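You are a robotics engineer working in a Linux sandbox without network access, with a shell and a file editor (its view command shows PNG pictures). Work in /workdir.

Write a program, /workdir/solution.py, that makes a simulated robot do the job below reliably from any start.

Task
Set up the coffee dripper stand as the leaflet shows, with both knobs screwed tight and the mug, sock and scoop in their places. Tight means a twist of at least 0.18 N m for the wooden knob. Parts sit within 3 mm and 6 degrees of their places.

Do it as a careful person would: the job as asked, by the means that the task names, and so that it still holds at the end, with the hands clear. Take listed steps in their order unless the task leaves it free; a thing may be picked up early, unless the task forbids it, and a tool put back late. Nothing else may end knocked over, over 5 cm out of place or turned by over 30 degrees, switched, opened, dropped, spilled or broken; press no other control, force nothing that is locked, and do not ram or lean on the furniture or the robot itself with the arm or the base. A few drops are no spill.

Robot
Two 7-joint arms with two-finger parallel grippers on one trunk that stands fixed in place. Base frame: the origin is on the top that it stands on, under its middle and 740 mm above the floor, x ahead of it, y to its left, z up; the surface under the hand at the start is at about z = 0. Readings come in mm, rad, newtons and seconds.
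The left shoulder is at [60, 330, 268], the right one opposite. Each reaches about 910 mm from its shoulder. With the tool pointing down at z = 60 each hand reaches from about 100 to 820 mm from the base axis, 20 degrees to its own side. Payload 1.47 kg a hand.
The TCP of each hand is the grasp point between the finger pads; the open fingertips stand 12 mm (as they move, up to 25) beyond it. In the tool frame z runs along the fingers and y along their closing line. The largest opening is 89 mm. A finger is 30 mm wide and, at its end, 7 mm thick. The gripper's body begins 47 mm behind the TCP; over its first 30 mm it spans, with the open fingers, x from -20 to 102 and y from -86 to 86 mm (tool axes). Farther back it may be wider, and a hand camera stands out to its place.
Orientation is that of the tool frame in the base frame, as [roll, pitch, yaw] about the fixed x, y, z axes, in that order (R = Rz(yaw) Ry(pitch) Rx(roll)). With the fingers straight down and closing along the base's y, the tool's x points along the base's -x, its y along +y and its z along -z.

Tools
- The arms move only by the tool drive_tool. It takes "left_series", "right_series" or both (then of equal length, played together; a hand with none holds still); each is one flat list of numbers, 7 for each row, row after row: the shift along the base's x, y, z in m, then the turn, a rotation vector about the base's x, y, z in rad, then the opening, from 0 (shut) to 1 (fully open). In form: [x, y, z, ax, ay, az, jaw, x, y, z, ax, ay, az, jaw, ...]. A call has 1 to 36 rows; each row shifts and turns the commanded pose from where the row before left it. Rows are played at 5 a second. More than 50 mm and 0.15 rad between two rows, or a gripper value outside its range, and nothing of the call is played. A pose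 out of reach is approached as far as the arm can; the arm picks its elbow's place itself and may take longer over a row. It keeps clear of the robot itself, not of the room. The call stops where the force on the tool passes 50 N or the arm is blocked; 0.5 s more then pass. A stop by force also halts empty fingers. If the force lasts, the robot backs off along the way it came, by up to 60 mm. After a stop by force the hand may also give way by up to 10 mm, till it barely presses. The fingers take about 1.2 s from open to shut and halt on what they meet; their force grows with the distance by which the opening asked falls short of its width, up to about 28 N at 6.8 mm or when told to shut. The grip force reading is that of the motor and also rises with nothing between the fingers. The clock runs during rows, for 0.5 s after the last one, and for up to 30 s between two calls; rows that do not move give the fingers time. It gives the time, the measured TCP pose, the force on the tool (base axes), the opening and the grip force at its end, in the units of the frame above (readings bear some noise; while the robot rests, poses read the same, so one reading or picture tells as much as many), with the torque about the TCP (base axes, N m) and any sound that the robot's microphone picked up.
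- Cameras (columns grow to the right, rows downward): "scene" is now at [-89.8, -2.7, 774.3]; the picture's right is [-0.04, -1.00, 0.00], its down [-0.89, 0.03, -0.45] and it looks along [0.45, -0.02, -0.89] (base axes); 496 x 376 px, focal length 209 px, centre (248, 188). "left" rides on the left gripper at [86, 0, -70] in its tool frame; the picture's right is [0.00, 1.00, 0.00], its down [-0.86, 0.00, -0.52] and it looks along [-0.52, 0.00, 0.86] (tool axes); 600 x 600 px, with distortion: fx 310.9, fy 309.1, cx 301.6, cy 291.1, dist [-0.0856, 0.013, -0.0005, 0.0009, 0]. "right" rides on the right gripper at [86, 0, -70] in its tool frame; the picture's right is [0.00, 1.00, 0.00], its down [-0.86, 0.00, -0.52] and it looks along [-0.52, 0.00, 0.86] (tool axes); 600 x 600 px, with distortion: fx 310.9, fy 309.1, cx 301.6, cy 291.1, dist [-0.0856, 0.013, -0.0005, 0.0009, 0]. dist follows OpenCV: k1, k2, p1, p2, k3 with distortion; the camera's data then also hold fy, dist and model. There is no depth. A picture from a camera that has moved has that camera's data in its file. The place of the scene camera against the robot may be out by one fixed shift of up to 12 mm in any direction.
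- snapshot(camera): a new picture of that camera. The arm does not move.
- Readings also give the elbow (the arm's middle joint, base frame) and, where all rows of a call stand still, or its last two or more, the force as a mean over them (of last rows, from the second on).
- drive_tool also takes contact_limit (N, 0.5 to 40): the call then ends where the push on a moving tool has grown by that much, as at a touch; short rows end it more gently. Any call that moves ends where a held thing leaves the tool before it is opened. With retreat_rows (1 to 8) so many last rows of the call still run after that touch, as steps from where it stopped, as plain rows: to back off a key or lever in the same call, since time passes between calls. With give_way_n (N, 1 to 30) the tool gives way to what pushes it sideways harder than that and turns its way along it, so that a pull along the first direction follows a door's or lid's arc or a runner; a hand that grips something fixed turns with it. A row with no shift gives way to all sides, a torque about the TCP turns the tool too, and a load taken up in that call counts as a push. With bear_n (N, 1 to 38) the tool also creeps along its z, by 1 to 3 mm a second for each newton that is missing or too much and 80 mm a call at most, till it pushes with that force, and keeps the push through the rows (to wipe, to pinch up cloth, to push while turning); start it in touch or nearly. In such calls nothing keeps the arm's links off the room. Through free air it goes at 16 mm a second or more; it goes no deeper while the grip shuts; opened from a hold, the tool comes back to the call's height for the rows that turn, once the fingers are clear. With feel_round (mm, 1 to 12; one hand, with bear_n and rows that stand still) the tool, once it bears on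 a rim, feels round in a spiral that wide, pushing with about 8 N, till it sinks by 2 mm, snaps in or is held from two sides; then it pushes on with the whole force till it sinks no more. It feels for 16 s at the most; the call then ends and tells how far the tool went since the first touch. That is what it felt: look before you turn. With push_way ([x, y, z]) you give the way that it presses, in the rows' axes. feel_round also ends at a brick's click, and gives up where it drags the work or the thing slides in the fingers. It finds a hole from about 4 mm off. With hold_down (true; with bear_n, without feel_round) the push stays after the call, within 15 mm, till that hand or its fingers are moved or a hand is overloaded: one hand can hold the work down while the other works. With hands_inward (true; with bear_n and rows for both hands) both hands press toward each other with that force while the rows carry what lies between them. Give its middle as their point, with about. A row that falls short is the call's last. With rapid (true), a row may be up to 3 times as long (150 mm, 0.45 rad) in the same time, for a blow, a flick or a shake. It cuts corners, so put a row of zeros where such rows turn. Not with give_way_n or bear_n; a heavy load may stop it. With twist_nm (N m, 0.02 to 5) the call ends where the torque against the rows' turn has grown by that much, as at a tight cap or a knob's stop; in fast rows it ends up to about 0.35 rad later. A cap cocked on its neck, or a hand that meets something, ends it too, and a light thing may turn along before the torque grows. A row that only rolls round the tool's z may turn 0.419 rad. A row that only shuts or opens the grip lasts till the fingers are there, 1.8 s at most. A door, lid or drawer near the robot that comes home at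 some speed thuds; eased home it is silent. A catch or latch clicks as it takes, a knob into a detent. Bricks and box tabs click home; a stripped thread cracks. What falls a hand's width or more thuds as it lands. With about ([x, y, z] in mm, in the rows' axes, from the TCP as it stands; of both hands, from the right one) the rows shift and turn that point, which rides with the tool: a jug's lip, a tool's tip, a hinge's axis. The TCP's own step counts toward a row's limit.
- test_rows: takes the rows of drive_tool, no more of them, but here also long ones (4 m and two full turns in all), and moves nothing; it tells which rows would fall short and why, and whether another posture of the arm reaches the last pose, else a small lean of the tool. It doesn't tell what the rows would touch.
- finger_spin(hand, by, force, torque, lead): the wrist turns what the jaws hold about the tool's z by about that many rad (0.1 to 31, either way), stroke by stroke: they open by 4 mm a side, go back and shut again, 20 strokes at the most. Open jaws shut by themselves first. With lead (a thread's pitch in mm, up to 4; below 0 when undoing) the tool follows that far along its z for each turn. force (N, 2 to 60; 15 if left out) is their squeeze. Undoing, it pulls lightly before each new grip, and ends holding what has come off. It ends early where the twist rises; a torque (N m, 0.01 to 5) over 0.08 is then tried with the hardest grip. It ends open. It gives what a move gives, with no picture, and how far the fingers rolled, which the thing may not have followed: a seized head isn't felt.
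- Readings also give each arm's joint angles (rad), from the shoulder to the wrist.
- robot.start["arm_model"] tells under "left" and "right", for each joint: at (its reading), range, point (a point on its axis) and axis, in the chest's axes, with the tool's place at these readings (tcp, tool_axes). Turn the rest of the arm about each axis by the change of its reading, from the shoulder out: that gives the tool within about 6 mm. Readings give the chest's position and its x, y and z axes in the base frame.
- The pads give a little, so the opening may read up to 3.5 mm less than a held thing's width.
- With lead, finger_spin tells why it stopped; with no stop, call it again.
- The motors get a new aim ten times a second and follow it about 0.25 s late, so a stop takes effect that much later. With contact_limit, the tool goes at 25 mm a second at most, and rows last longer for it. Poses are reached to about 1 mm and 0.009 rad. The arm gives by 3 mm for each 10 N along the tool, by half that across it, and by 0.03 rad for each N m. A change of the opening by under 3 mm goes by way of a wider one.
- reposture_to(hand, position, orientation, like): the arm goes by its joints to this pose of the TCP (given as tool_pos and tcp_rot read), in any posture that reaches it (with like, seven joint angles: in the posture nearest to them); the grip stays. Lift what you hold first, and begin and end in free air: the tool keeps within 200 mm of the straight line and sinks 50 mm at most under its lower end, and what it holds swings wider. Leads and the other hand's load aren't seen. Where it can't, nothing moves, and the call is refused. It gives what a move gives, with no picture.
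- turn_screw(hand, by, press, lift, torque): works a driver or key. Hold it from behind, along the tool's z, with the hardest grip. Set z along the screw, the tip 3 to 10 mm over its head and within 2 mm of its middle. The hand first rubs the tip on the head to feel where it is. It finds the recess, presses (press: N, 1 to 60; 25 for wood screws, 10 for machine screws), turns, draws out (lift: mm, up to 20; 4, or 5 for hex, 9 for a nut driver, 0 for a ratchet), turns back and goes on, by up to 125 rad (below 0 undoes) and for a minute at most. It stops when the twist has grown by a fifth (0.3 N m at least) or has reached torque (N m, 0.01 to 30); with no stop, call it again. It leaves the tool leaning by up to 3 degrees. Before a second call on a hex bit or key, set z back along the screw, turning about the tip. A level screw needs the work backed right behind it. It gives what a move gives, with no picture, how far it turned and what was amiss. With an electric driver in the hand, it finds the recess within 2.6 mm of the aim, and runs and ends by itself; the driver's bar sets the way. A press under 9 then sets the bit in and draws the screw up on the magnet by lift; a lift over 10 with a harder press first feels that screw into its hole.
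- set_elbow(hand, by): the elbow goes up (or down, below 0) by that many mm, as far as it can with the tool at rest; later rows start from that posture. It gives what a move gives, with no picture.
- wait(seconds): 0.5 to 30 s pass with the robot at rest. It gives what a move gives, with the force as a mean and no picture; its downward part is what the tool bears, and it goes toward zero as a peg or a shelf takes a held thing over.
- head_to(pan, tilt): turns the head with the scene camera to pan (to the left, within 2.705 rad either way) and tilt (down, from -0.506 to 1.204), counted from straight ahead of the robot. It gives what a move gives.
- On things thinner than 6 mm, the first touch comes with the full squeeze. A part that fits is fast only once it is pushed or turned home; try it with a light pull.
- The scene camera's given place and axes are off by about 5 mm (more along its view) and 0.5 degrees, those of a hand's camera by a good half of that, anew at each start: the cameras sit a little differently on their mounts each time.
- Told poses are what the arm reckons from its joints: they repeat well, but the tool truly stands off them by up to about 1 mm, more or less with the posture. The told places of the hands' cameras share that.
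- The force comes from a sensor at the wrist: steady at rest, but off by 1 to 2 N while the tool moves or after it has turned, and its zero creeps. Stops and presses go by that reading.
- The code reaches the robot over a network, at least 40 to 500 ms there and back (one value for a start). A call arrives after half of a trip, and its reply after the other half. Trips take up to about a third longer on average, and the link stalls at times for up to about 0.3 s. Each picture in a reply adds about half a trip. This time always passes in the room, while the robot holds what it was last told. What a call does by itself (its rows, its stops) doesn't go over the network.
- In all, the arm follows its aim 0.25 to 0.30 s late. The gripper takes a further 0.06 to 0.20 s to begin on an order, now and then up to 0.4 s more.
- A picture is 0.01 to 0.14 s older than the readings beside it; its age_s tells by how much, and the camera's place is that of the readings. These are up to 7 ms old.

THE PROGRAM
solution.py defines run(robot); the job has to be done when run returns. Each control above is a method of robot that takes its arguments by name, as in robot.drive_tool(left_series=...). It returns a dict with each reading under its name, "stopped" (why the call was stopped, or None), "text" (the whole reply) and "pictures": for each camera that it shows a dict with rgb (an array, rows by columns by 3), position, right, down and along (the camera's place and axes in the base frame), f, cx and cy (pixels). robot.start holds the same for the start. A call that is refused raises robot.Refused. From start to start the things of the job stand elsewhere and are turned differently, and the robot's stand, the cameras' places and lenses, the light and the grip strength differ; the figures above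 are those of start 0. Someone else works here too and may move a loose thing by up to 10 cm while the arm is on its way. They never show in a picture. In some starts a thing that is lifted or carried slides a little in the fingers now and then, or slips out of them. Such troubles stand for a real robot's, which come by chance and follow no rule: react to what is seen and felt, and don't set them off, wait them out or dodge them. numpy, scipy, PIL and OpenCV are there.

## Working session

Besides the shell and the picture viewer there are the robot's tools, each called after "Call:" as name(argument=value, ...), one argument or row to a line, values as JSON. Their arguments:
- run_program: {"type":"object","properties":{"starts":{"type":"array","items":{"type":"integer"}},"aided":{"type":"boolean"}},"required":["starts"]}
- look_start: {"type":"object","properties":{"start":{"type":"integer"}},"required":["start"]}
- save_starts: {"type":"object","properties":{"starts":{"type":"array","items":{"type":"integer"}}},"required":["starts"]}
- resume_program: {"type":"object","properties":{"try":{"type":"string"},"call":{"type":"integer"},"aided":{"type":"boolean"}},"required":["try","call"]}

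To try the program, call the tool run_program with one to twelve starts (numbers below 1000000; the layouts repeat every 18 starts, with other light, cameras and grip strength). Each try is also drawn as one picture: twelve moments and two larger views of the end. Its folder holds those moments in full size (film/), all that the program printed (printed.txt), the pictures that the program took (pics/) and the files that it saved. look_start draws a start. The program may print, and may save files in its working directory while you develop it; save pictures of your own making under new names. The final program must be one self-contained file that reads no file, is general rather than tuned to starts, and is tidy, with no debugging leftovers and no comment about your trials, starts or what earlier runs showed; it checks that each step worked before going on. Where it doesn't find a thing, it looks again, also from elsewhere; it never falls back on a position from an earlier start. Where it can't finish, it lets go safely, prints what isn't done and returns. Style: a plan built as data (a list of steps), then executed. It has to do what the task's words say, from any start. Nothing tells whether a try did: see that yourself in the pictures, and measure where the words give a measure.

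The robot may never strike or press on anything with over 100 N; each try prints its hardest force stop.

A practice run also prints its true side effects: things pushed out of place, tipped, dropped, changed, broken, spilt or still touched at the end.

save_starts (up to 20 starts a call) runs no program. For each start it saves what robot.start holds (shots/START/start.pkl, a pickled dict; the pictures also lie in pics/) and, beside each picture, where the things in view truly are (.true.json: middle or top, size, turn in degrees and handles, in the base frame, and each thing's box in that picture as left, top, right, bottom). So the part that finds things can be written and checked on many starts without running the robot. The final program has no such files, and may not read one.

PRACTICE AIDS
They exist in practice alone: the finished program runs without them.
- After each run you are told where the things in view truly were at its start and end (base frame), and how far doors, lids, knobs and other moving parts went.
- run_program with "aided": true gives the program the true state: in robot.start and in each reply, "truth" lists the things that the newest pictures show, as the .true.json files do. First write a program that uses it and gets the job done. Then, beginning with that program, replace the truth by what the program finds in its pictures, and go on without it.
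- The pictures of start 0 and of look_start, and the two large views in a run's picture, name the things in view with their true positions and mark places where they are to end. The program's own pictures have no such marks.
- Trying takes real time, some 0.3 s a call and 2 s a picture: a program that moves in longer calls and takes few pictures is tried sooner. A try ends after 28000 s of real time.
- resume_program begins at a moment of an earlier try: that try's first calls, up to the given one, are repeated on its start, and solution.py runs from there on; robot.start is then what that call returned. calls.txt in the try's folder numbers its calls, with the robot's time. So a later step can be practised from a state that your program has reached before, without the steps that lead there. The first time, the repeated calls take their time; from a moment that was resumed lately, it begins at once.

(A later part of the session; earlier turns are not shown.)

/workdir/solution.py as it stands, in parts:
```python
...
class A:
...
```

Call:
run_program(
  starts=[0],
  aided=true,
)

```text
start 0: the program ran to its end; ended at 60 s after 53 calls; force stops 0; side effects: dripper leaflet is still touched; pressed on terrace frame door1 with the arm or base; picture: runs/003_start0/film.png
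truly, at the start (base frame, mm): dripper base middle [194.0, 159.0, 11.0], turned 143.0 degrees; dripper post middle [214.0, -31.0, 10.0], turned 48.0 degrees; dripper post middle [182.0, -102.0, 10.0], turned 45.0 degrees; dripper top middle [347.0, 319.0, 7.0], turned -146.0 degrees; enamel mug middle [204.0, -267.0, 33.0], turned -47.0 degrees; cotton coffee sock middle [380.0, 66.0, 15.0], turned 176.0 degrees; coffee scoop middle [558.0, 120.0, 9.0], turned -17.0 degrees; wooden knob middle [460.0, -106.0, 13.0], turned -75.0 degrees; wooden knob middle [401.0, 215.0, 13.0], turned -40.0 degrees; leaflet middle [282.0, 536.0, 133.0], turned 47.0 degrees; scoop block middle [679.0, 283.0, 13.0], turned 45.0 degrees; clay beaker middle [64.0, -106.0, 46.0], turned 45.0 degrees
truly, at the end (base frame, mm): dripper base middle [194.0, 159.0, 11.0], turned 143.0 degrees; dripper post middle [214.0, -31.0, 10.0], turned 48.0 degrees; dripper post middle [182.0, -102.0, 10.0], turned 45.0 degrees; dripper top middle [381.0, 281.0, 7.0], turned -148.0 degrees; enamel mug middle [204.0, -267.0, 33.0], turned -47.0 degrees; cotton coffee sock middle [380.0, 66.0, 15.0], turned 176.0 degrees; coffee scoop middle [558.0, 120.0, 9.0], turned -17.0 degrees; wooden knob middle [460.0, -106.0, 13.0], turned -75.0 degrees; wooden knob middle [457.0, 156.0, 13.0], turned -33.0 degrees; scoop block middle [679.0, 283.0, 13.0], turned 45.0 degrees; clay beaker middle [64.0, -106.0, 46.0], turned 45.0 degrees; leaflet middle [345.0, 449.0, 133.0], turned 47.0 degrees
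 66.  96.] [-0.1  0.4 -0.5] [ 0.19 -0.09 -0.03] None
snap 10 1.0792315006256104
left [398.  98. 102.] [-0.3  0.2  0. ] [-0.06 -0.33 -0.32] None
snap 11 0.8985717296600342
left [580. 159.  58.] [ 1.1  0.6 -0.2] [-0.05  0.14  0.08] None
snap 12 0.8338742256164551
left [616. 120.  41.] [-9.5 11.4  7.7] [ 2.93 -5.05 16.76] stopped in row 8 (left hand): the arm was blocked (upper arm on something outside); the commanded pose is now the measured one
snap 13 1.0184783935546875
left [580.  81.  58.] [12.7 21.4  0. ] [ 3.03  4.99 31.53] stopped in row 8 (left hand): the arm was blocked (upper arm on something outside); the commanded pose is now the measured one
snap 14 0.9007766246795654
left [437 306 330] [ 149.5 -194.4 -258.8] [  0.5    5.36 -27.42] stopped in row 2 (left hand): the arm was blocked (upper arm on something outside); the commanded pose is now the measured one
left [437 356 330] [  98.7 -166.6 -172.6] [ 3.03  1.16 55.2 ] stopped in row 5 (left hand): the arm was blocked (forearm on something outside); the commanded pose is now the measured one
left [409. 418. 303.] [ 125.4 -224.5 -126.4] [ 24.83 -29.38 163.71] stopped in row 2 (left hand): the arm was blocked (forearm on something outside); the commanded pose is now the measured one
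snap 15 1.062601089477539
left [411. 546. 105.] [ 123.9 -349.6   78.2] [ 24.59 -31.55 162.99] stopped in row 2 (left hand): the arm was blocked (forearm on something outside); the commanded pose is now the measured one
snap 16 0.850534200668335
left [281. 407. 105.] [ 252.6 -203.2   98.9] [ 23.13 -33.12 163.3 ] stopped in row 2 (left hand): the arm was blocked (forearm on something outside); the commanded pose is now the measured one
snap 17 0.9317262172698975
left [409. 418. 303.] [ 125.5 -211.9  -89.8] [ 20.27 -32.6  163.41] stopped in row 2 (left hand): the arm was blocked (forearm on something outside); the commanded pose is now the measured one
snap 18 0.9750790596008301
right [255. -66. 126.] [-1.1 -0.5 -0.2] [-0.19  0.02  0.16] None
snap 19 1.1280758380889893
right [ 311. -171.   46.] [ 0.8 -0.2  0.3] [ 0.35 -0.08 -0.12] None
snap 20 0.96030592918396
right [171. -31.  46.] [-0.6  0.8 -0. ] [-0.13 -0.16 -0.02] None
snap 21 0.9153058528900146
right [150. -10.  88.] [ 0.2 -0.3 -0.2] [-0.08  0.21 -0.22] None
snap 22 1.196150779724121
right [ 240. -267.  122.] [-0.1  0.  -0.5] [ 0.32 -0.23 -0.03] None
snap 23 1.3067352771759033
right [ 233. -317.  106.] [ 0.9 -1.3 -0. ] [0.4  0.27 0.33] None
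snap 24 1.1443774700164795
```

```bash
cd /workdir; head -c 2500 runs/003_start0/printed.txt; echo; grep -a -E "^(left|right)" runs/003_start0/printed.txt | head -14; ls runs/003_start0; python3 -c "
import pickle
L=pickle.load(open('runs/003_start0/log.pkl','rb'))
for r in L[:19]: print(r['left_tool_pos'],r['left_joint angles'],r['left_elbow'])
for r in L[19:]: print(r['right_tool_pos'],r['right_joint angles'],r['right_elbow'])
"
```

```text
/workdir/runs/003_start0 True 2 3.13.15 (main, Aug  5 2026, 12:25:43) [GCC 15.3.0]
[{'name': 'dripper base', 'centre': [194.0, 159.0, 11.0], 'size': [190.0, 130.0, 22.0], 'yaw': 143.0, 'tilt': 0, 'foot_top_z': [0.0, 22.0]}, {'name': 'dripper post', 'centre': [214.0, -31.0, 10.0], 'size': [20.0, 20.0, 222.0], 'yaw': 48.0, 'tilt': 90, 'foot_top_z': [0.0, 20.0]}, {'name': 'dripper post', 'centre': [182.0, -102.0, 10.0], 'size': [20.0, 20.0, 222.0], 'yaw': 45.0, 'tilt': 90, 'foot_top_z': [0.0, 20.0]}, {'name': 'dripper top', 'centre': [347.0, 319.0, 7.0], 'size': [176.0, 92.0, 14.0], 'yaw': -146.0, 'tilt': 0, 'foot_top_z': [0.0, 14.0]}, {'name': 'enamel mug', 'centre': [204.0, -267.0, 33.0], 'size': [81.0, 57.0, 66.0], 'yaw': -47.0, 'tilt': 0, 'foot_top_z': [0.0, 66.0]}, {'name': 'cotton coffee sock', 'centre': [380.0, 66.0, 15.0], 'size': [74.0, 132.0, 96.0], 'yaw': 176.0, 'tilt': 72, 'foot_top_z': [-54.0, 85.0]}, {'name': 'coffee scoop', 'centre': [558.0, 120.0, 9.0], 'size': [34.0, 20.0, 111.0], 'yaw': -17.0, 'tilt': 86, 'foot_top_z': [-5.0, 22.0]}, {'name': 'wooden knob', 'centre': [460.0, -106.0, 13.0], 'size': [28.0, 28.0, 25.0], 'yaw': -75.0, 'tilt': 0, 'foot_top_z': [0.0, 25.0]}, {'name': 'wooden knob', 'centre': [401.0, 215.0, 13.0], 'size': [28.0, 28.0, 25.0], 'yaw': -40.0, 'tilt': 0, 'foot_top_z': [0.0, 25.0]}, {'name': 'leaflet',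 'centre': [282.0, 536.0, 133.0], 'size': [420.0, 193.0, 265.0], 'yaw': 47.0, 'tilt': 0, 'foot_top_z': [0.0, 265.0]}, {'name': 'scoop block', 'centre': [679.0, 283.0, 13.0], 'size': [60.0, 60.0, 26.0], 'yaw': 45.0, 'tilt': 0, 'foot_top_z': [0.0, 26.0]}, {'name': 'clay beaker', 'centre': [64.0, -106.0, 46.0], 'size': [69.0, 69.0, 92.0], 'yaw': 45.0, 'tilt': 0, 'foot_top_z': [0.0, 92.0]}]
right [ 300 -400  340] [-0.1 -0.6 -0.3] [ 0.09 -0.   -0.09] None
left [252. 159. 118.] [-0.6  0.8 -0.4] [-0.03 -0.04  0.1 ] None
snap 0 0.9640796184539795
left [223. 109. 118.] [-0.1 -0.5 -0.1] [ 0.12 -0.28 -0.13] None
snap 1 1.0441579818725586
left [165. 109. 118.] [ 7.6  1.9 -0.3] [ 0.42 -0.12  6.03] stopped in row 10 (left hand): the arm was blocked (upper arm on something outside); the commanded pose is now the measured one
snap 2 0.9478130340576172
left [192. 156. 134.] [-17.5 -43.2 -16.4] [ 26.01 -13.28   5.87] stopped in row 2 (left hand): the arm was blocked (upper arm on something outside); the commanded pose is now the measured one
snap 3 0.9043741226196289
left [209. 185. 112.] [-0.4 -0.5 -0.3] [-0.05 -0.08  0.19] None
snap 4 1.26
right [ 300 -400  340] [-0.1 -0.6 -0.3] [ 0.09 -0.   -0.09] None
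left [252. 159. 118.] [-0.6  0.8 -0.4] [-0.03 -0.04  0.1 ] None
left [223. 109. 118.] [-0.1 -0.5 -0.1] [ 0.12 -0.28 -0.13] None
left [165. 109. 118.] [ 7.6  1.9 -0.3] [ 0.42 -0.12  6.03] stopped in row 10 (left hand): the arm was blocked (upper arm on something outside); the commanded pose is now the measured one
left [192. 156. 134.] [-17.5 -43.2 -16.4] [ 26.01 -13.28   5.87] stopped in row 2 (left hand): the arm was blocked (upper arm on something outside); the commanded pose is now the measured one
left [209. 185. 112.] [-0.4 -0.5 -0.3] [-0.05 -0.08  0.19] None
left [376. 369.  70.] [-139.6 -173.2   36.4] [14.42 -8.09 -1.24] stopped in row 3 (left hand): the arm was blocked (upper arm on something outside); the commanded pose is now the measured one
left [405. 319.  70.] [-0.4  0.4  0.1] [ 0.09  0.08 -0.12] None
left [371. 277.  78.] [-0.3 -0.1  0.1] [ 0.27 -0.08  0.34] None
left [416. 188.  78.] [-24.2  50.4   0.4] [10.4   5.42 -0.1 ] stopped in row 3 (left hand): the arm was blocked (upper arm on something outside); the commanded pose is now the measured one
left [398.  34. 102.] [-0.3 -0.4 -0.1] [0.08 0.09 0.09] None
left [438.  66.  96.] [-0.1  0.4 -0.5] [ 0.19 -0.09 -0.03] None
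left [398.  98. 102.] [-0.3  0.2  0. ] [-0.06 -0.33 -0.32] None
left [580. 159.  58.] [ 1.1  0.6 -0.2] [-0.05  0.14  0.08] None
calls.txt
film
film.png
log.pkl
pics
printed.txt
solution.pyTraceback (most recent call last):
  File "<string>", line 4, in <module>
    for r in L[:19]: print(r['left_tool_pos'],r['left_joint angles'],r['left_elbow'])
                           ~^^^^^^^^^^^^^^^^^
KeyError: 'left_tool_pos'
```

View /workdir/runs/003_start0/film.png

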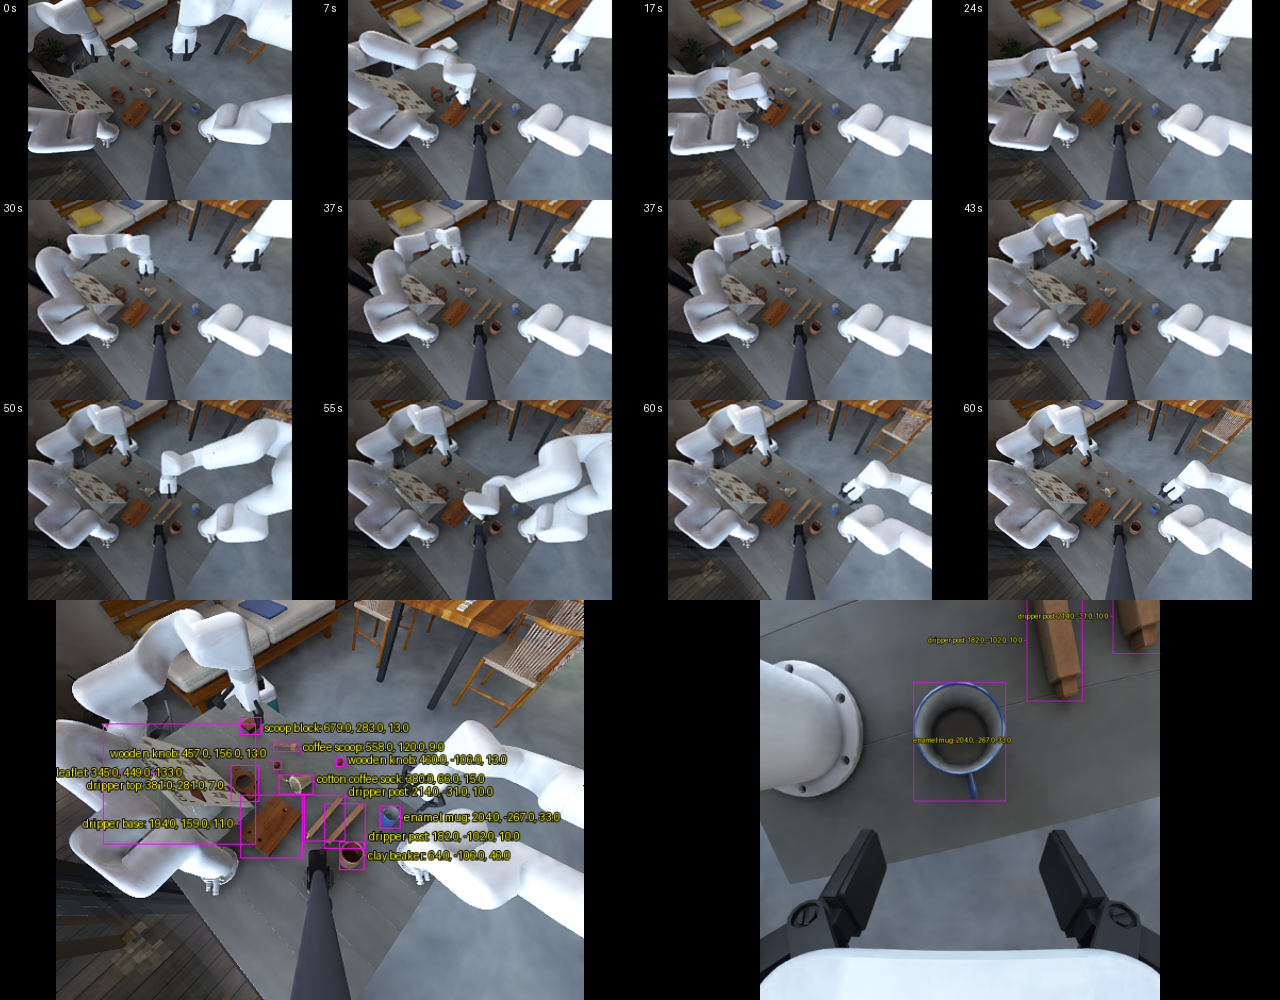

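```bash
cd /workdir; cat > mont.py <<'E'
import sys,glob
from PIL import Image,ImageDraw
def mont(files,out,cols=3,size=500,crop=None):
    rows=(len(files)+cols-1)//cols
    im=Image.new('RGB',(cols*size,rows*size))
    for i,f in enumerate(files):
        a=Image.open(f).convert('RGB')
        if crop:a=a.crop(crop)
        a=a.resize((size,int(size*a.size[1]/a.size[0])),Image.LANCZOS)
        ImageDraw.Draw(a).text((3,3),f.split('/')[-1],fill=(255,255,0))
        im.paste(a,(size*(i%cols),size*(i//cols)))
    im.save(out)
if __name__=='__main__':
    d=sys.argv[1]; idx=sys.argv[2].split(',')
    fs=[sorted(glob.glob(f'{d}/pics/{int(i):03d}_*.png'))[0] for i in idx]
    mont(fs,'pics/m.png',int(sys.argv[3]) if len(sys.argv)>3 else 3,int(sys.argv[4]) if len(sys.argv)>4 else 500,eval(sys.argv[5]) if len(sys.argv)>5 else None)
E
ls runs/003_start0/pics/*.png | xargs -n1 basename | tr '\n' ' '; python3 mont.py runs/003_start0 4,12,16,22,24,26,28,30,44,46,48,52 4 480 "(50,0,550,500)"
```

```text
000_left.png 000_right.png 000_scene.png 003_left.png 006_left.png 008_left.png 010_left.png 013_left.png 015_left.png 017_left.png 020_left.png 022_left.png 024_left.png 027_left.png 029_left.png 031_left.png 034_left.png 036_left.png 041_left.png 043_left.png 045_left.png 047_left.png 050_right.png 052_right.png 054_right.png 057_right.png 059_right.png 062_right.png Traceback (most recent call last):
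  File "/workdir/mont.py", line 15, in <module>
    fs=[sorted(glob.glob(f'{d}/pics/{int(i):03d}_*.png'))[0] for i in idx]
        ~~~~~~~~~~~~~~~~~~~~~~~~~~~~~~~~~~~~~~~~~~~~~~~~~^^^
IndexError: list index out of range
```

View /workdir/pics/m.png

```text
The path /workdir/pics/m.png does not exist. Please provide a valid path.
```

```bash
cd /workdir; sed -i 's|fs=\[sorted.*|allf=sorted(glob.glob(d+"/pics/*.png"))[3:]; fs=[allf[int(i)] for i in idx]|' mont.py; python3 mont.py runs/003_start0 0,4,7,9,10,11,12,13,14,20,21,24 4 480 "(50,0,550,500)"
```

```text
(no output)
```

View /workdir/pics/m.png

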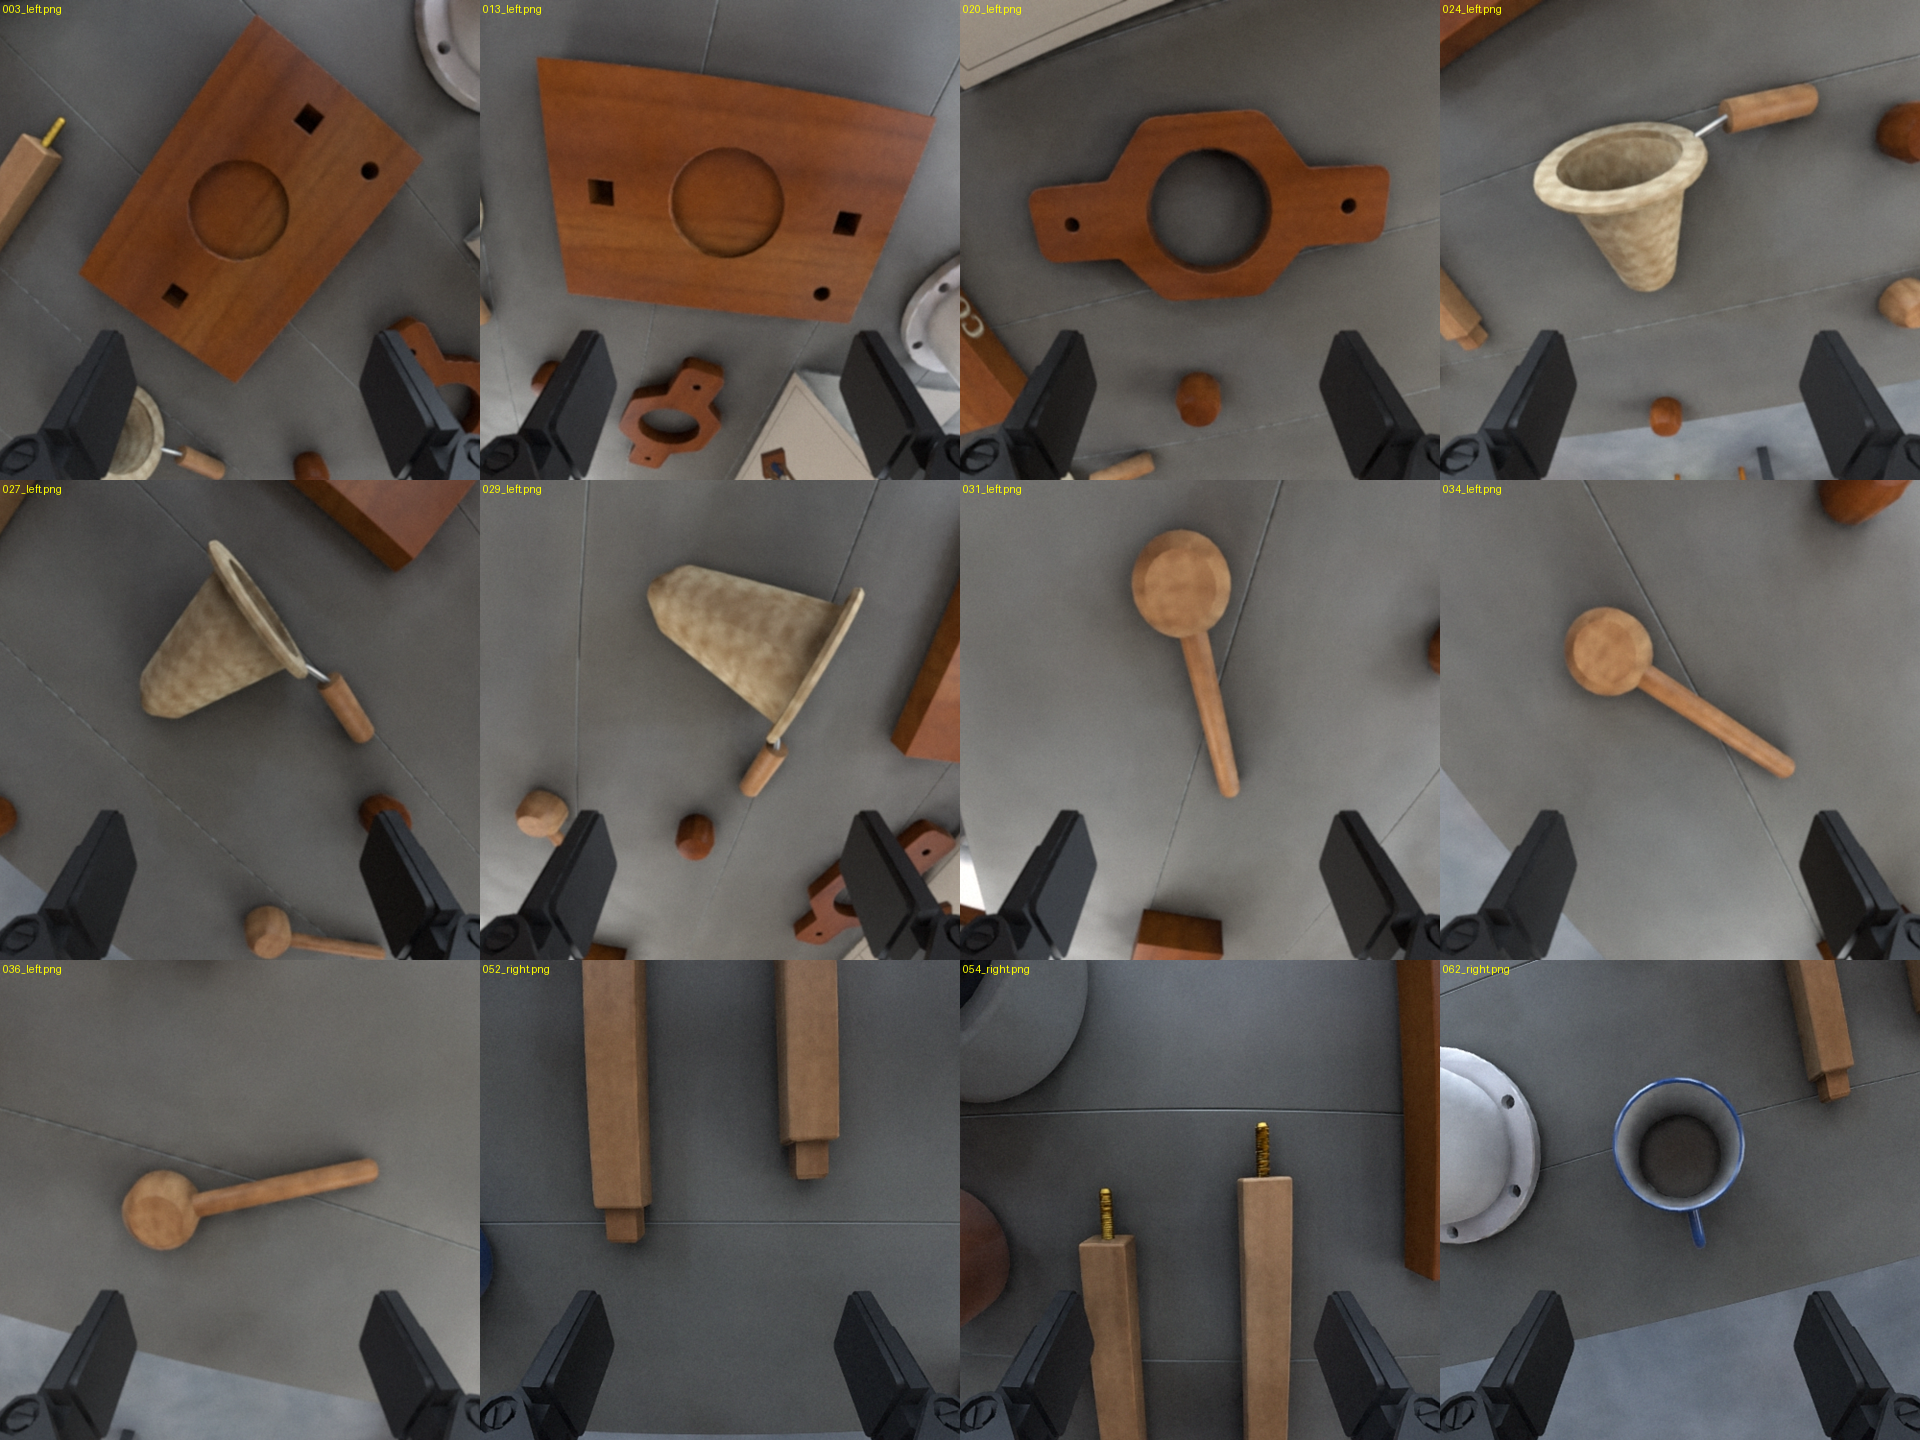

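```bash
cd /workdir; cat > k0.py <<'E'
import pickle,numpy as np
from scipy.spatial.transform import Rotation as Rot
np.set_printoptions(precision=3,suppress=True,linewidth=150)
for s in (0,14):
  d=pickle.load(open(f'shots/{s}/start.pkl','rb'))
  for h in ('left','right'):
    m=d['arm_model'][h]
    P=np.array(m['point']+[m['tcp']]);A=np.array(m['axis']+m['tool_axes']);q=np.array(m['at'])
    for j in range(7):
        R=Rot.from_rotvec(-q[j]*A[j]/np.linalg.norm(A[j]))
        P[j+1:]=R.apply(P[j+1:]-P[j])+P[j]; A[j+1:]=R.apply(A[j+1:])
    print(s,h,d['chest position']);print(np.c_[P,A[:8]]);print(A[7:])
for s in range(18):
  d=pickle.load(open(f'shots/{s}/start.pkl','rb'))
  print(s,d['left_tool_pos'],d['left_joint angles'],d['left_elbow'],d['right_tool_pos'],d['right_joint angles'],d['right_elbow'],d['head pan, tilt'])
E
python3 k0.py
```

```text
0 left [0.0, -0.0, 267.8]
[[ 60.    330.      0.      0.      0.     -1.   ]
 [ 60.    330.      0.      0.      1.      0.   ]
 [ 60.025 329.994 292.979   0.     -0.     -1.   ]
 [112.55  330.033 293.005   0.      1.      0.   ]
 [ 35.085 329.991 635.464   0.      0.     -1.   ]
 [ 35.085 329.991 635.464   0.      1.      0.   ]
 [-40.922 329.991 732.443  -0.      0.     -1.   ]
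 [-40.925 329.927 882.243  -1.     -0.      0.   ]]
[[-1. -0.  0.]
 [ 0. -1. -0.]
 [ 0. -0.  1.]]
0 right [0.0, -0.0, 267.8]
[[  60.    -330.       0.       0.       0.       1.   ]
 [  60.    -330.       0.       0.       1.       0.   ]
 [  60.048 -329.997  293.037    0.      -0.       1.   ]
 [ 112.51  -330.038  293.009   -0.       1.      -0.   ]
 [  34.982 -330.045  635.553    0.      -0.       1.   ]
 [  34.982 -330.045  635.553   -0.       1.       0.   ]
 [ -41.046 -330.025  732.55    -0.      -0.       1.   ]
 [ -41.068 -329.948  882.35    -1.      -0.      -0.   ]]
[[-1. -0. -0.]
 [ 0. -1. -0.]
 [-0. -0.  1.]]
14 left [-0.0, 0.0, 268.1]
[[ 60.    330.      0.      0.      0.     -1.   ]
 [ 60.    330.      0.      0.      1.      0.   ]
 [ 59.949 329.993 293.054   0.      0.     -1.   ]
 [112.488 329.993 293.066   0.      1.      0.   ]
 [ 34.955 330.039 635.579   0.      0.     -1.   ]
 [ 34.955 330.039 635.579   0.      1.     -0.   ]
 [-41.037 330.024 732.582   0.     -0.     -1.   ]
 [-41.063 329.997 882.383  -1.      0.     -0.   ]]
[[-1.  0. -0.]
 [-0. -1.  0.]
 [-0.  0.  1.]]
14 right [-0.0, 0.0, 268.1]
[[  60.    -330.       0.       0.       0.       1.   ]
 [  60.    -330.       0.      -0.       1.       0.   ]
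 [  60.    -329.949  292.998   -0.       0.       1.   ]
 [ 112.441 -330.005  293.001   -0.       1.      -0.   ]
 [  34.944 -330.005  635.519    0.      -0.       1.   ]
 [  34.944 -330.005  635.519    0.       1.      -0.   ]
 [ -41.082 -329.969  732.466    0.       0.       1.   ]
 [ -41.022 -329.913  882.266   -1.       0.       0.   ]]
[[-1.  0.  0.]
 [-0. -1.  0.]
 [ 0.  0.  1.]]
0 [437.6, 306.4, 284.2] [1.459, -0.853, -1.0, 2.168, -0.689, 1.536, -2.452] [81.0, 535.9, 482.0] [369.4, -130.8, 340.8] [1.023, -0.405, -0.36, 2.086, -0.14, 1.438, -2.433] [38.9, -399.1, 557.0] [-0.037, 1.1]
1 [389.7, 249.3, 321.7] [0.84, -0.545, -0.457, 2.217, -0.232, 1.428, -2.667] [3.0, 427.9, 543.2] [388.5, -48.2, 334.5] [0.733, -0.157, -0.021, 1.906, -0.003, 1.393, -2.429] [64.9, -327.1, 566.0] [0.176, 1.152]
2 [380.3, 93.8, 323.5] [0.862, -0.281, -0.195, 2.051, -0.056, 1.367, -2.456] [46.9, 361.1, 564.2] [393.4, -244.7, 290.9] [1.103, -0.613, -0.663, 2.279, -0.368, 1.384, -2.531] [28.1, -464.8, 531.9] [-0.038, 1.11]
3 [397.8, 236.9, 276.4] [0.836, -0.492, -0.469, 2.313, -0.225, 1.283, -2.662] [12.0, 418.0, 548.0] [451.7, -99.8, 281.7] [0.464, -0.08, 0.065, 1.976, 0.005, 1.244, -2.616] [83.8, -314.0, 564.0] [-0.058, 1.119]
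4 [456.7, 276.7, 244.0] [1.529, -0.737, -1.121, 2.204, -0.665, 1.363, -2.447] [100.0, 511.8, 501.1] [448.5, -114.0, 243.3] [0.475, -0.093, 0.031, 2.1, 0.003, 1.134, -2.637] [82.0, -317.0, 564.9] [-0.024, 1.1]
5 [475.9, 456.6, 256.2] [-1.147, -0.194, 0.798, 2.101, 0.148, 1.18, 2.724] [86.2, 296.0, 563.0] [462.0, -25.2, 260.5] [0.415, 0.099, 0.244, 1.831, -0.024, 1.215, -2.473] [128.0, -286.0, 555.0] [-0.059, 1.164]
6 [415.5, 204.4, 286.9] [0.764, -0.37, -0.365, 2.213, -0.136, 1.278, -2.677] [28.9, 385.1, 559.2] [665.4, -330.4, 216.2] [-0.618, 0.635, 0.873, 1.419, -0.49, 1.314, -2.859] [247.0, -414.2, 484.0] [0.01, 1.133]
7 [500.5, 432.7, 281.1] [-1.134, -0.133, 0.859, 1.981, 0.106, 1.251, 2.826] [94.0, 309.1, 563.0] [462.6, -10.6, 330.8] [0.522, 0.122, 0.161, 1.602, -0.019, 1.419, -2.457] [131.1, -279.1, 553.0] [-0.075, 1.117]
8 [386.6, 254.9, 322.3] [1.052, -0.632, -0.604, 2.217, -0.346, 1.473, -2.562] [16.9, 465.0, 529.8] [376.2, -108.2, 344.3] [0.935, -0.325, -0.269, 2.025, -0.086, 1.433, -2.45] [44.3, -374.8, 562.0] [0.164, 1.22]
9 [431.4, 237.7, 304.8] [1.25, -0.511, -0.805, 2.133, -0.365, 1.395, -2.559] [60.9, 448.0, 541.0] [423.3, -186.5, 292.7] [1.15, -0.387, -0.656, 2.152, -0.241, 1.312, -2.552] [59.8, -409.0, 554.9] [0.047, 1.089]
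10 [365.9, 139.1, 310.1] [0.766, -0.408, -0.171, 2.199, -0.07, 1.349, -2.517] [16.1, 383.9, 556.8] [418.4, -199.4, 283.7] [1.143, -0.436, -0.67, 2.204, -0.274, 1.293, -2.543] [54.1, -421.9, 551.0] [-0.054, 1.169]
11 [428.9, 172.7, 250.5] [1.299, -0.361, -0.799, 2.222, -0.276, 1.192, -2.505] [78.0, 407.2, 555.1] [415.4, -203.9, 272.4] [1.141, -0.45, -0.679, 2.243, -0.29, 1.271, -2.539] [52.0, -426.1, 549.9] [0.01, 1.016]
12 [382.6, 348.8, 314.3] [-0.714, -0.623, 0.485, 2.276, 0.279, 1.436, 2.794] [-25.2, 224.0, 532.9] [521.0, 31.9, 262.0] [0.447, 0.4, 0.283, 1.435, -0.112, 1.325, -2.405] [198.0, -246.9, 517.9] [0.293, 1.131]
13 [401.1, 230.2, 306.7] [1.215, -0.599, -0.712, 2.206, -0.38, 1.424, -2.489] [46.1, 466.0, 532.8] [379.9, -93.6, 333.7] [0.819, -0.279, -0.155, 2.021, -0.044, 1.395, -2.466] [45.0, -357.9, 563.9] [-0.099, 1.094]
14 [380.6, 515.7, 309.0] [-0.764, -0.377, 0.197, 2.175, 0.079, 1.339, 2.546] [24.1, 281.1, 559.2] [462.2, 21.8, 344.7] [0.578, 0.204, 0.164, 1.457, -0.033, 1.482, -2.4] [148.1, -263.0, 544.0] [0.347, 1.183]
15 [355.7, 375.7, 336.8] [-0.939, -0.744, 0.52, 2.255, 0.344, 1.562, 2.599] [-16.0, 182.1, 514.9] [463.1, 2.3, 341.9] [0.515, 0.159, 0.195, 1.525, -0.031, 1.461, -2.429] [139.0, -273.0, 549.1] [0.312, 1.162]
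16 [423.7, 186.7, 243.4] [1.674, -0.677, -1.063, 2.241, -0.6, 1.321, -2.253] [122.0, 488.0, 511.9] [380.1, -93.6, 334.2] [0.901, -0.283, -0.225, 2.019, -0.065, 1.396, -2.445] [48.9, -363.0, 564.1] [-0.012, 1.1]
17 [381.4, 261.4, 310.7] [1.306, -0.805, -0.754, 2.248, -0.515, 1.546, -2.4] [46.0, 517.0, 499.1] [550.2, -329.4, 216.7] [1.834, -0.74, -1.517, 1.932, -0.763, 1.339, -2.59] [162.2, -505.1, 486.0] [-0.22, 0.983]
```

```bash
mkdir -p /workdir/dev; cd /workdir; cat > dev/kin.py <<'E'
import numpy as np
from scipy.spatial.transform import Rotation as Rot
SH={'left':np.array([60,330,268.]),'right':np.array([60,-330,268.])}
SG={'left':np.array([-1,1,-1,1,-1,1,-1.]),'right':np.ones(7)}
LO=np.array([-3.054,-2.024,-3.054,-0.052,-3.054,-1.658,-3.054]);HI=np.array([3.054,2.059,3.054,3.159,3.054,3.106,3.054])
UP=np.array([52.5,0,293]);FO=np.array([-77.5,0,342.5]);TO=np.array([-76,0,246.8]);FLIP=np.diag([-1,-1,1.])
def rz(a):
    c,s=np.cos(a),np.sin(a);o=np.zeros_like(c)
    return np.stack([c,-s,o,s,c,o,o,o,o+1],-1).reshape(np.shape(a)+(3,3))
def ry(a):
    c,s=np.cos(a),np.sin(a);o=np.zeros_like(c)
    return np.stack([c,o,s,o,o+1,o,-s,o,c],-1).reshape(np.shape(a)+(3,3))
def rx(a):
    c,s=np.cos(a),np.sin(a);o=np.zeros_like(c)
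    return np.stack([o+1,o,o,o,c,-s,o,s,c],-1).reshape(np.shape(a)+(3,3))
def frames(h,q):
    q=np.asarray(q)*SG[h];R=[];M=np.eye(3)
    for j in range(7):
        M=M@(ry if j%2 else rz)(q[...,j]);R.append(M)
    E=SH[h]+R[2]@UP;W=E+R[3]@FO
    return R,E,W,W+R[5]@TO,R[6]@FLIP
def fk(h,q):
    return frames(h,q)[3:]
def unit(v): return v/np.maximum(np.linalg.norm(v,axis=-1,keepdims=True),1e-9)
def ik_all(h,p,R,n=180):
    q7=np.linspace(LO[6],HI[6],n)
    R6=R@FLIP@rz(-q7); v=p-R6@TO-SH[h]; d=np.linalg.norm(v,axis=1); w=v/d[:,None]; y6=R6[:,:,1]
    a,b=np.linalg.norm(UP),np.linalg.norm(FO)
    c4=(d*d-a*a-b*b)/(2*a*b)
    q4=np.arccos(np.clip(c4,-1,1))+np.arctan2(UP[0],UP[2])-np.arctan2(FO[0],FO[2])
    w3=UP+ry(q4)@FO; be=np.arctan2(w3[:,0],w3[:,2]); al=q4-be
    wy=(w*y6).sum(1); yp=y6-wy[:,None]*w; m=np.linalg.norm(yp,axis=1); e1=yp/m[:,None]; e2=np.cross(w,e1)
    c=-wy/np.tan(al)/m; ok=(abs(c)<1)&(abs(c4)<1)
    out=[]
    for s in (1,-1):
        t=c[:,None]*e1+s*np.sqrt(np.clip(1-c*c,0,1))[:,None]*e2
        R3=np.stack([t,np.cross(w,t),w],-1)@ry(-be)
        M=np.swapaxes(R3@ry(q4),1,2)@R6
        q5=np.arctan2(-M[:,0,1],M[:,1,1]); q6=np.arctan2(-M[:,2,0],M[:,2,2])
        for k in (1,-1):
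            q=np.stack([np.arctan2(k*R3[:,1,2],k*R3[:,0,2]),k*np.arccos(np.clip(R3[:,2,2],-1,1)),np.arctan2(k*R3[:,2,1],-k*R3[:,2,0]),q4,q5,q6,q7],1)*SG[h]
            out.append(q[ok&((q>LO)&(q<HI)).all(1)])
    return np.concatenate(out)
def swivel(h,q):
    _,E,W,_,_=frames(h,q); w=unit(W-SH[h]); e=E-SH[h]
    side=unit(np.cross([0,0,1.],w)); up=np.cross(w,side)
    return np.arctan2((e*side).sum(-1),(e*up).sum(-1))
def jac(h,q):
    R,E,W,p,Rt=frames(h,q); O=[SH[h]]*3+[E,W,W,p]
    A=[R[j][:,1 if j%2 else 2]*SG[h][j] for j in range(7)]
    return np.array([np.r_[np.cross(A[j],p-O[j]),A[j]] for j in range(7)]).T
def down(yaw,tilt=0):
    return rz(np.radians(yaw))@rx(np.pi)@ry(np.radians(tilt))
if __name__=='__main__':
    import pickle
    d=pickle.load(open('/workdir/shots/0/start.pkl','rb'))
    for h in SH:
        q=np.array(d[h+'_joint angles']);p,R=fk(h,q);print(p,d[h+'_tool_pos'],np.degrees(swivel(h,q)))
        Q=ik_all(h,p,R);P,RR=fk(h,Q);print(len(Q),abs(P-p).max(),abs(RR-R).max(),abs(Q-q).max(1).min())
E
python3 dev/kin.py
cat > solution.py <<'E'
import sys,time,pickle; sys.path.insert(0,'/workdir/dev')
from kin import *
np.set_printoptions(precision=3,suppress=True,linewidth=170)
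def run(robot):
    log=[]
    def show(h,r,tag):
        q=np.array(r[h+'_joint angles']); log.append((h,tag,r))
        print(tag,r['clock'],r[h+'_tool_pos'],q,'sw %.1f'%np.degrees(swivel(h,q)),r[h+'_elbow'],r['stopped'],(fk(h,q)[0]-r[h+'_tool_pos']).round(1))
    def rep(h,p,R,sw=0):
        Q=ik_all(h,np.array(p,float),R,720); q0=np.array(log[-1][2][h+'_joint angles'] if log else robot.start[h+'_joint angles'])
        c=abs(np.degrees(swivel(h,Q))-sw)+10*abs(Q[:,2])+10*abs(Q[:,4]); q=Q[c.argmin()]
        print('want',q); t=time.time()
        try:
            r=robot.reposture_to(hand=h,position=list(map(float,p)),orientation=Rot.from_matrix(R).as_euler('xyz').tolist(),like=q.tolist()); show(h,r,'rep')
            print(time.time()-t,r['text'].split('\n')[-1])
        except robot.Refused as e: print('refused',e)
    def drv(h,row,n,tag):
        r=robot.drive_tool(**{h+'_series':[float(x) for x in (list(row)+[1])*n]}); show(h,r,tag)
    h='right'
    for p,sw in [([300,-150,250],0),([300,-150,250],-30),([300,-150,250],30)]:
        rep(h,p,down(30),sw)
        drv(h,[0,0,0,0,0,0],10,'still')
        drv(h,[0,0,-.001,0,0,0],10,'1mm down')
        drv(h,[0,0,-.01,0,0,0],10,'10mm down')
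        drv(h,[0,0,.05,0,0,0],2,'50mm up')
        drv(h,[0,0,0,0,0,.1],10,'yaw')
        drv(h,[0,0,0,0,0,-.1],10,'yaw')
        drv(h,[0.02,0,0,0,0,0],10,'x')
        drv(h,[-0.02,0,0,0,0,0],10,'x')
    h='left'
    rep(h,[350,200,300],down(-30),0)
    rep(h,[200,150,250],down(-30),0)
    drv(h,[0,0,0,0,0,0],10,'still')
    drv(h,[0,0,-.01,0,0,0],5,'10mm down')
    drv(h,[0,0,-.01,0,0,0],5,'10mm down')
    drv(h,[0,0,.05,0,0,0],2,'50mm up')
    rep(h,[200,150,250],down(-30),0)
    rep(h,[200,150,250],down(100),0)
    rep(h,[200,150,250],down(-170),0)
    rep(h,[500,250,250],down(0),0)
    print(robot.test_rows(left_series=[0,0,-.1,0,0,0,1,-.45,-.2,0,0,0,0,1])['text'])
    pickle.dump(log,open('log.pkl','wb'))
E
```

```text
[437.65402936 306.62461705 283.86897744] [437.6, 306.4, 284.2] 55.1408351160048
234 2.8421709430404007e-13 9.71445146547012e-16 0.01692697729619863
[ 369.42558631 -130.72838867  340.760342  ] [369.4, -130.8, 340.8] -11.855019493786369
228 2.8421709430404007e-13 1.0131361082108686e-15 0.02069088066794511
```

Call:
run_program(
  starts=[0],
)

```text
start 0: the program ran to its end; ended at 90 s after 38 calls; force stops 0; side effects: none; picture: runs/004_start0/film.png
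truly, at the start (base frame, mm): dripper base middle [194.0, 159.0, 11.0], turned 143.0 degrees; dripper post middle [214.0, -31.0, 10.0], turned 48.0 degrees; dripper post middle [182.0, -102.0, 10.0], turned 45.0 degrees; dripper top middle [347.0, 319.0, 7.0], turned -146.0 degrees; enamel mug middle [204.0, -267.0, 33.0], turned -47.0 degrees; cotton coffee sock middle [380.0, 66.0, 15.0], turned 176.0 degrees; coffee scoop middle [558.0, 120.0, 9.0], turned -17.0 degrees; wooden knob middle [460.0, -106.0, 13.0], turned -75.0 degrees; wooden knob middle [401.0, 215.0, 13.0], turned -40.0 degrees; leaflet middle [282.0, 536.0, 133.0], turned 47.0 degrees; scoop block middle [679.0, 283.0, 13.0], turned 45.0 degrees; clay beaker middle [64.0, -106.0, 46.0], turned 45.0 degrees
truly, at the end (base frame, mm): dripper base middle [194.0, 159.0, 11.0], turned 143.0 degrees; dripper post middle [214.0, -31.0, 10.0], turned 48.0 degrees; dripper post middle [182.0, -102.0, 10.0], turned 45.0 degrees; dripper top middle [347.0, 319.0, 7.0], turned -146.0 degrees; enamel mug middle [204.0, -267.0, 33.0], turned -47.0 degrees; cotton coffee sock middle [380.0, 66.0, 15.0], turned 176.0 degrees; coffee scoop middle [558.0, 120.0, 9.0], turned -17.0 degrees; wooden knob middle [460.0, -106.0, 13.0], turned -75.0 degrees; wooden knob middle [401.0, 215.0, 13.0], turned -40.0 degrees; scoop block middle [679.0, 283.0, 13.0], turned 45.0 degrees; clay beaker middle [64.0, -106.0, 46.0], turned 45.0 degrees; leaflet middle [282.0, 536.0, 133.0], turned 47.0 degrees
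206 -0.653  0.365  2.541  0.234  1.227 -1.105] sw 17.6 [-80.1, -340.0, 531.0] None [0.2 0.1 0.3]
yaw 59.6 [299.9, -150.1, 240.1] [-0.028 -0.721  0.548  2.531  0.367  1.276 -0.232] sw 28.3 [-99.1, -297.9, 517.8] None [-0.2 -0.4 -0.4]
x 62.2 [500.2, -150.5, 239.8] [-0.257  0.017  0.648  1.99  -0.01   1.14  -0.131] sw -0.7 [113.1, -311.0, 560.1] None [-0.   0.1  0.2]
x 64.8 [300.2, -149.6, 239.6] [-0.042 -0.726  0.56   2.531  0.377  1.276 -0.243] sw 29.0 [-99.9, -294.9, 516.9] None [-0.1 -0.3 -0.2]
want [ 0.412 -0.553  0.007  2.341  0.004  1.354 -0.106]
rep 68.2 [349.8, 200.2, 299.9] [ 0.405 -0.557  0.016  2.344  0.003  1.353 -0.103] sw -0.7 [-41.9, 373.0, 545.0] None [-0.4 -0.   0.1]
2.1343863010406494 head pan, tilt: [-0.037, 1.1]
want [ 0.91  -0.91  -0.     2.682 -0.     1.37   0.387]
rep 69.5 [199.9, 149.9, 249.9] [ 0.881 -0.911  0.023  2.683  0.017  1.368  0.37 ] sw -1.9 [-67.9, 483.1, 489.0] None [ 0.  -0.1 -0.1]
0.7817413806915283 head pan, tilt: [-0.037, 1.1]
still 72.1 [200.0, 149.8, 250.0] [ 0.881 -0.911  0.021  2.683  0.019  1.368  0.368] sw -1.7 [-67.9, 483.1, 489.0] None [-0.2 -0.2 -0.2]
10mm down 73.7 [200.2, 150.0, 199.9] [ 0.874 -0.897  0.028  2.819  0.024  1.218  0.363] sw -1.9 [-67.0, 480.1, 491.9] None [0.6 0.1 0.1]
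10mm down 75.3 [199.7, 150.2, 149.7] [ 0.873 -0.841  0.038  2.941  0.035  1.04   0.358] sw -2.1 [-58.9, 468.8, 503.0] None [ 0.  -0.1 -0. ]
50mm up 76.3 [199.1, 150.2, 250.0] [ 0.878 -0.918  0.024  2.686  0.021  1.368  0.365] sw -2.0 [-70.0, 484.1, 488.0] None [ 0.2 -0.2  0.1]
want [ 0.91  -0.91  -0.     2.682 -0.     1.37   0.387]
rep 77.0 [199.4, 150.0, 250.0] [ 0.876 -0.913  0.024  2.683  0.021  1.37   0.367] sw -2.0 [-68.9, 482.8, 488.9] None [0.4 0.2 0.1]
0.4458167552947998 head pan, tilt: [-0.037, 1.1]
want [ 0.909 -0.91   0.     2.682  0.     1.37   2.655]
rep 80.4 [199.5, 149.9, 249.5] [ 0.922 -0.911 -0.005  2.683 -0.007  1.368  2.667] sw 0.4 [-60.0, 489.0, 489.0] None [ 0.1 -0.4  0.4]
1.8814222812652588 head pan, tilt: [-0.037, 1.1]
want [ 0.906 -0.91   0.003  2.682  0.002  1.37  -2.06 ]
rep 86.4 [200.0, 149.7, 250.1] [ 0.93  -0.911 -0.014  2.683 -0.012  1.368 -2.046] sw 1.1 [-58.0, 489.9, 488.9] None [-0.   0.1 -0.2]
4.074063301086426 head pan, tilt: [-0.037, 1.1]
want [ 0.217 -0.088 -0.036  2.075 -0.003  1.154  0.183]
rep 89.7 [500.2, 249.9, 250.1] [ 0.237 -0.087 -0.056  2.073 -0.003  1.155  0.183] sw 0.3 [86.9, 327.1, 564.0] None [ 0.2 -0.1  0.3]
2.1202147006988525 head pan, tilt: [-0.037, 1.1]
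every row is in reach
```

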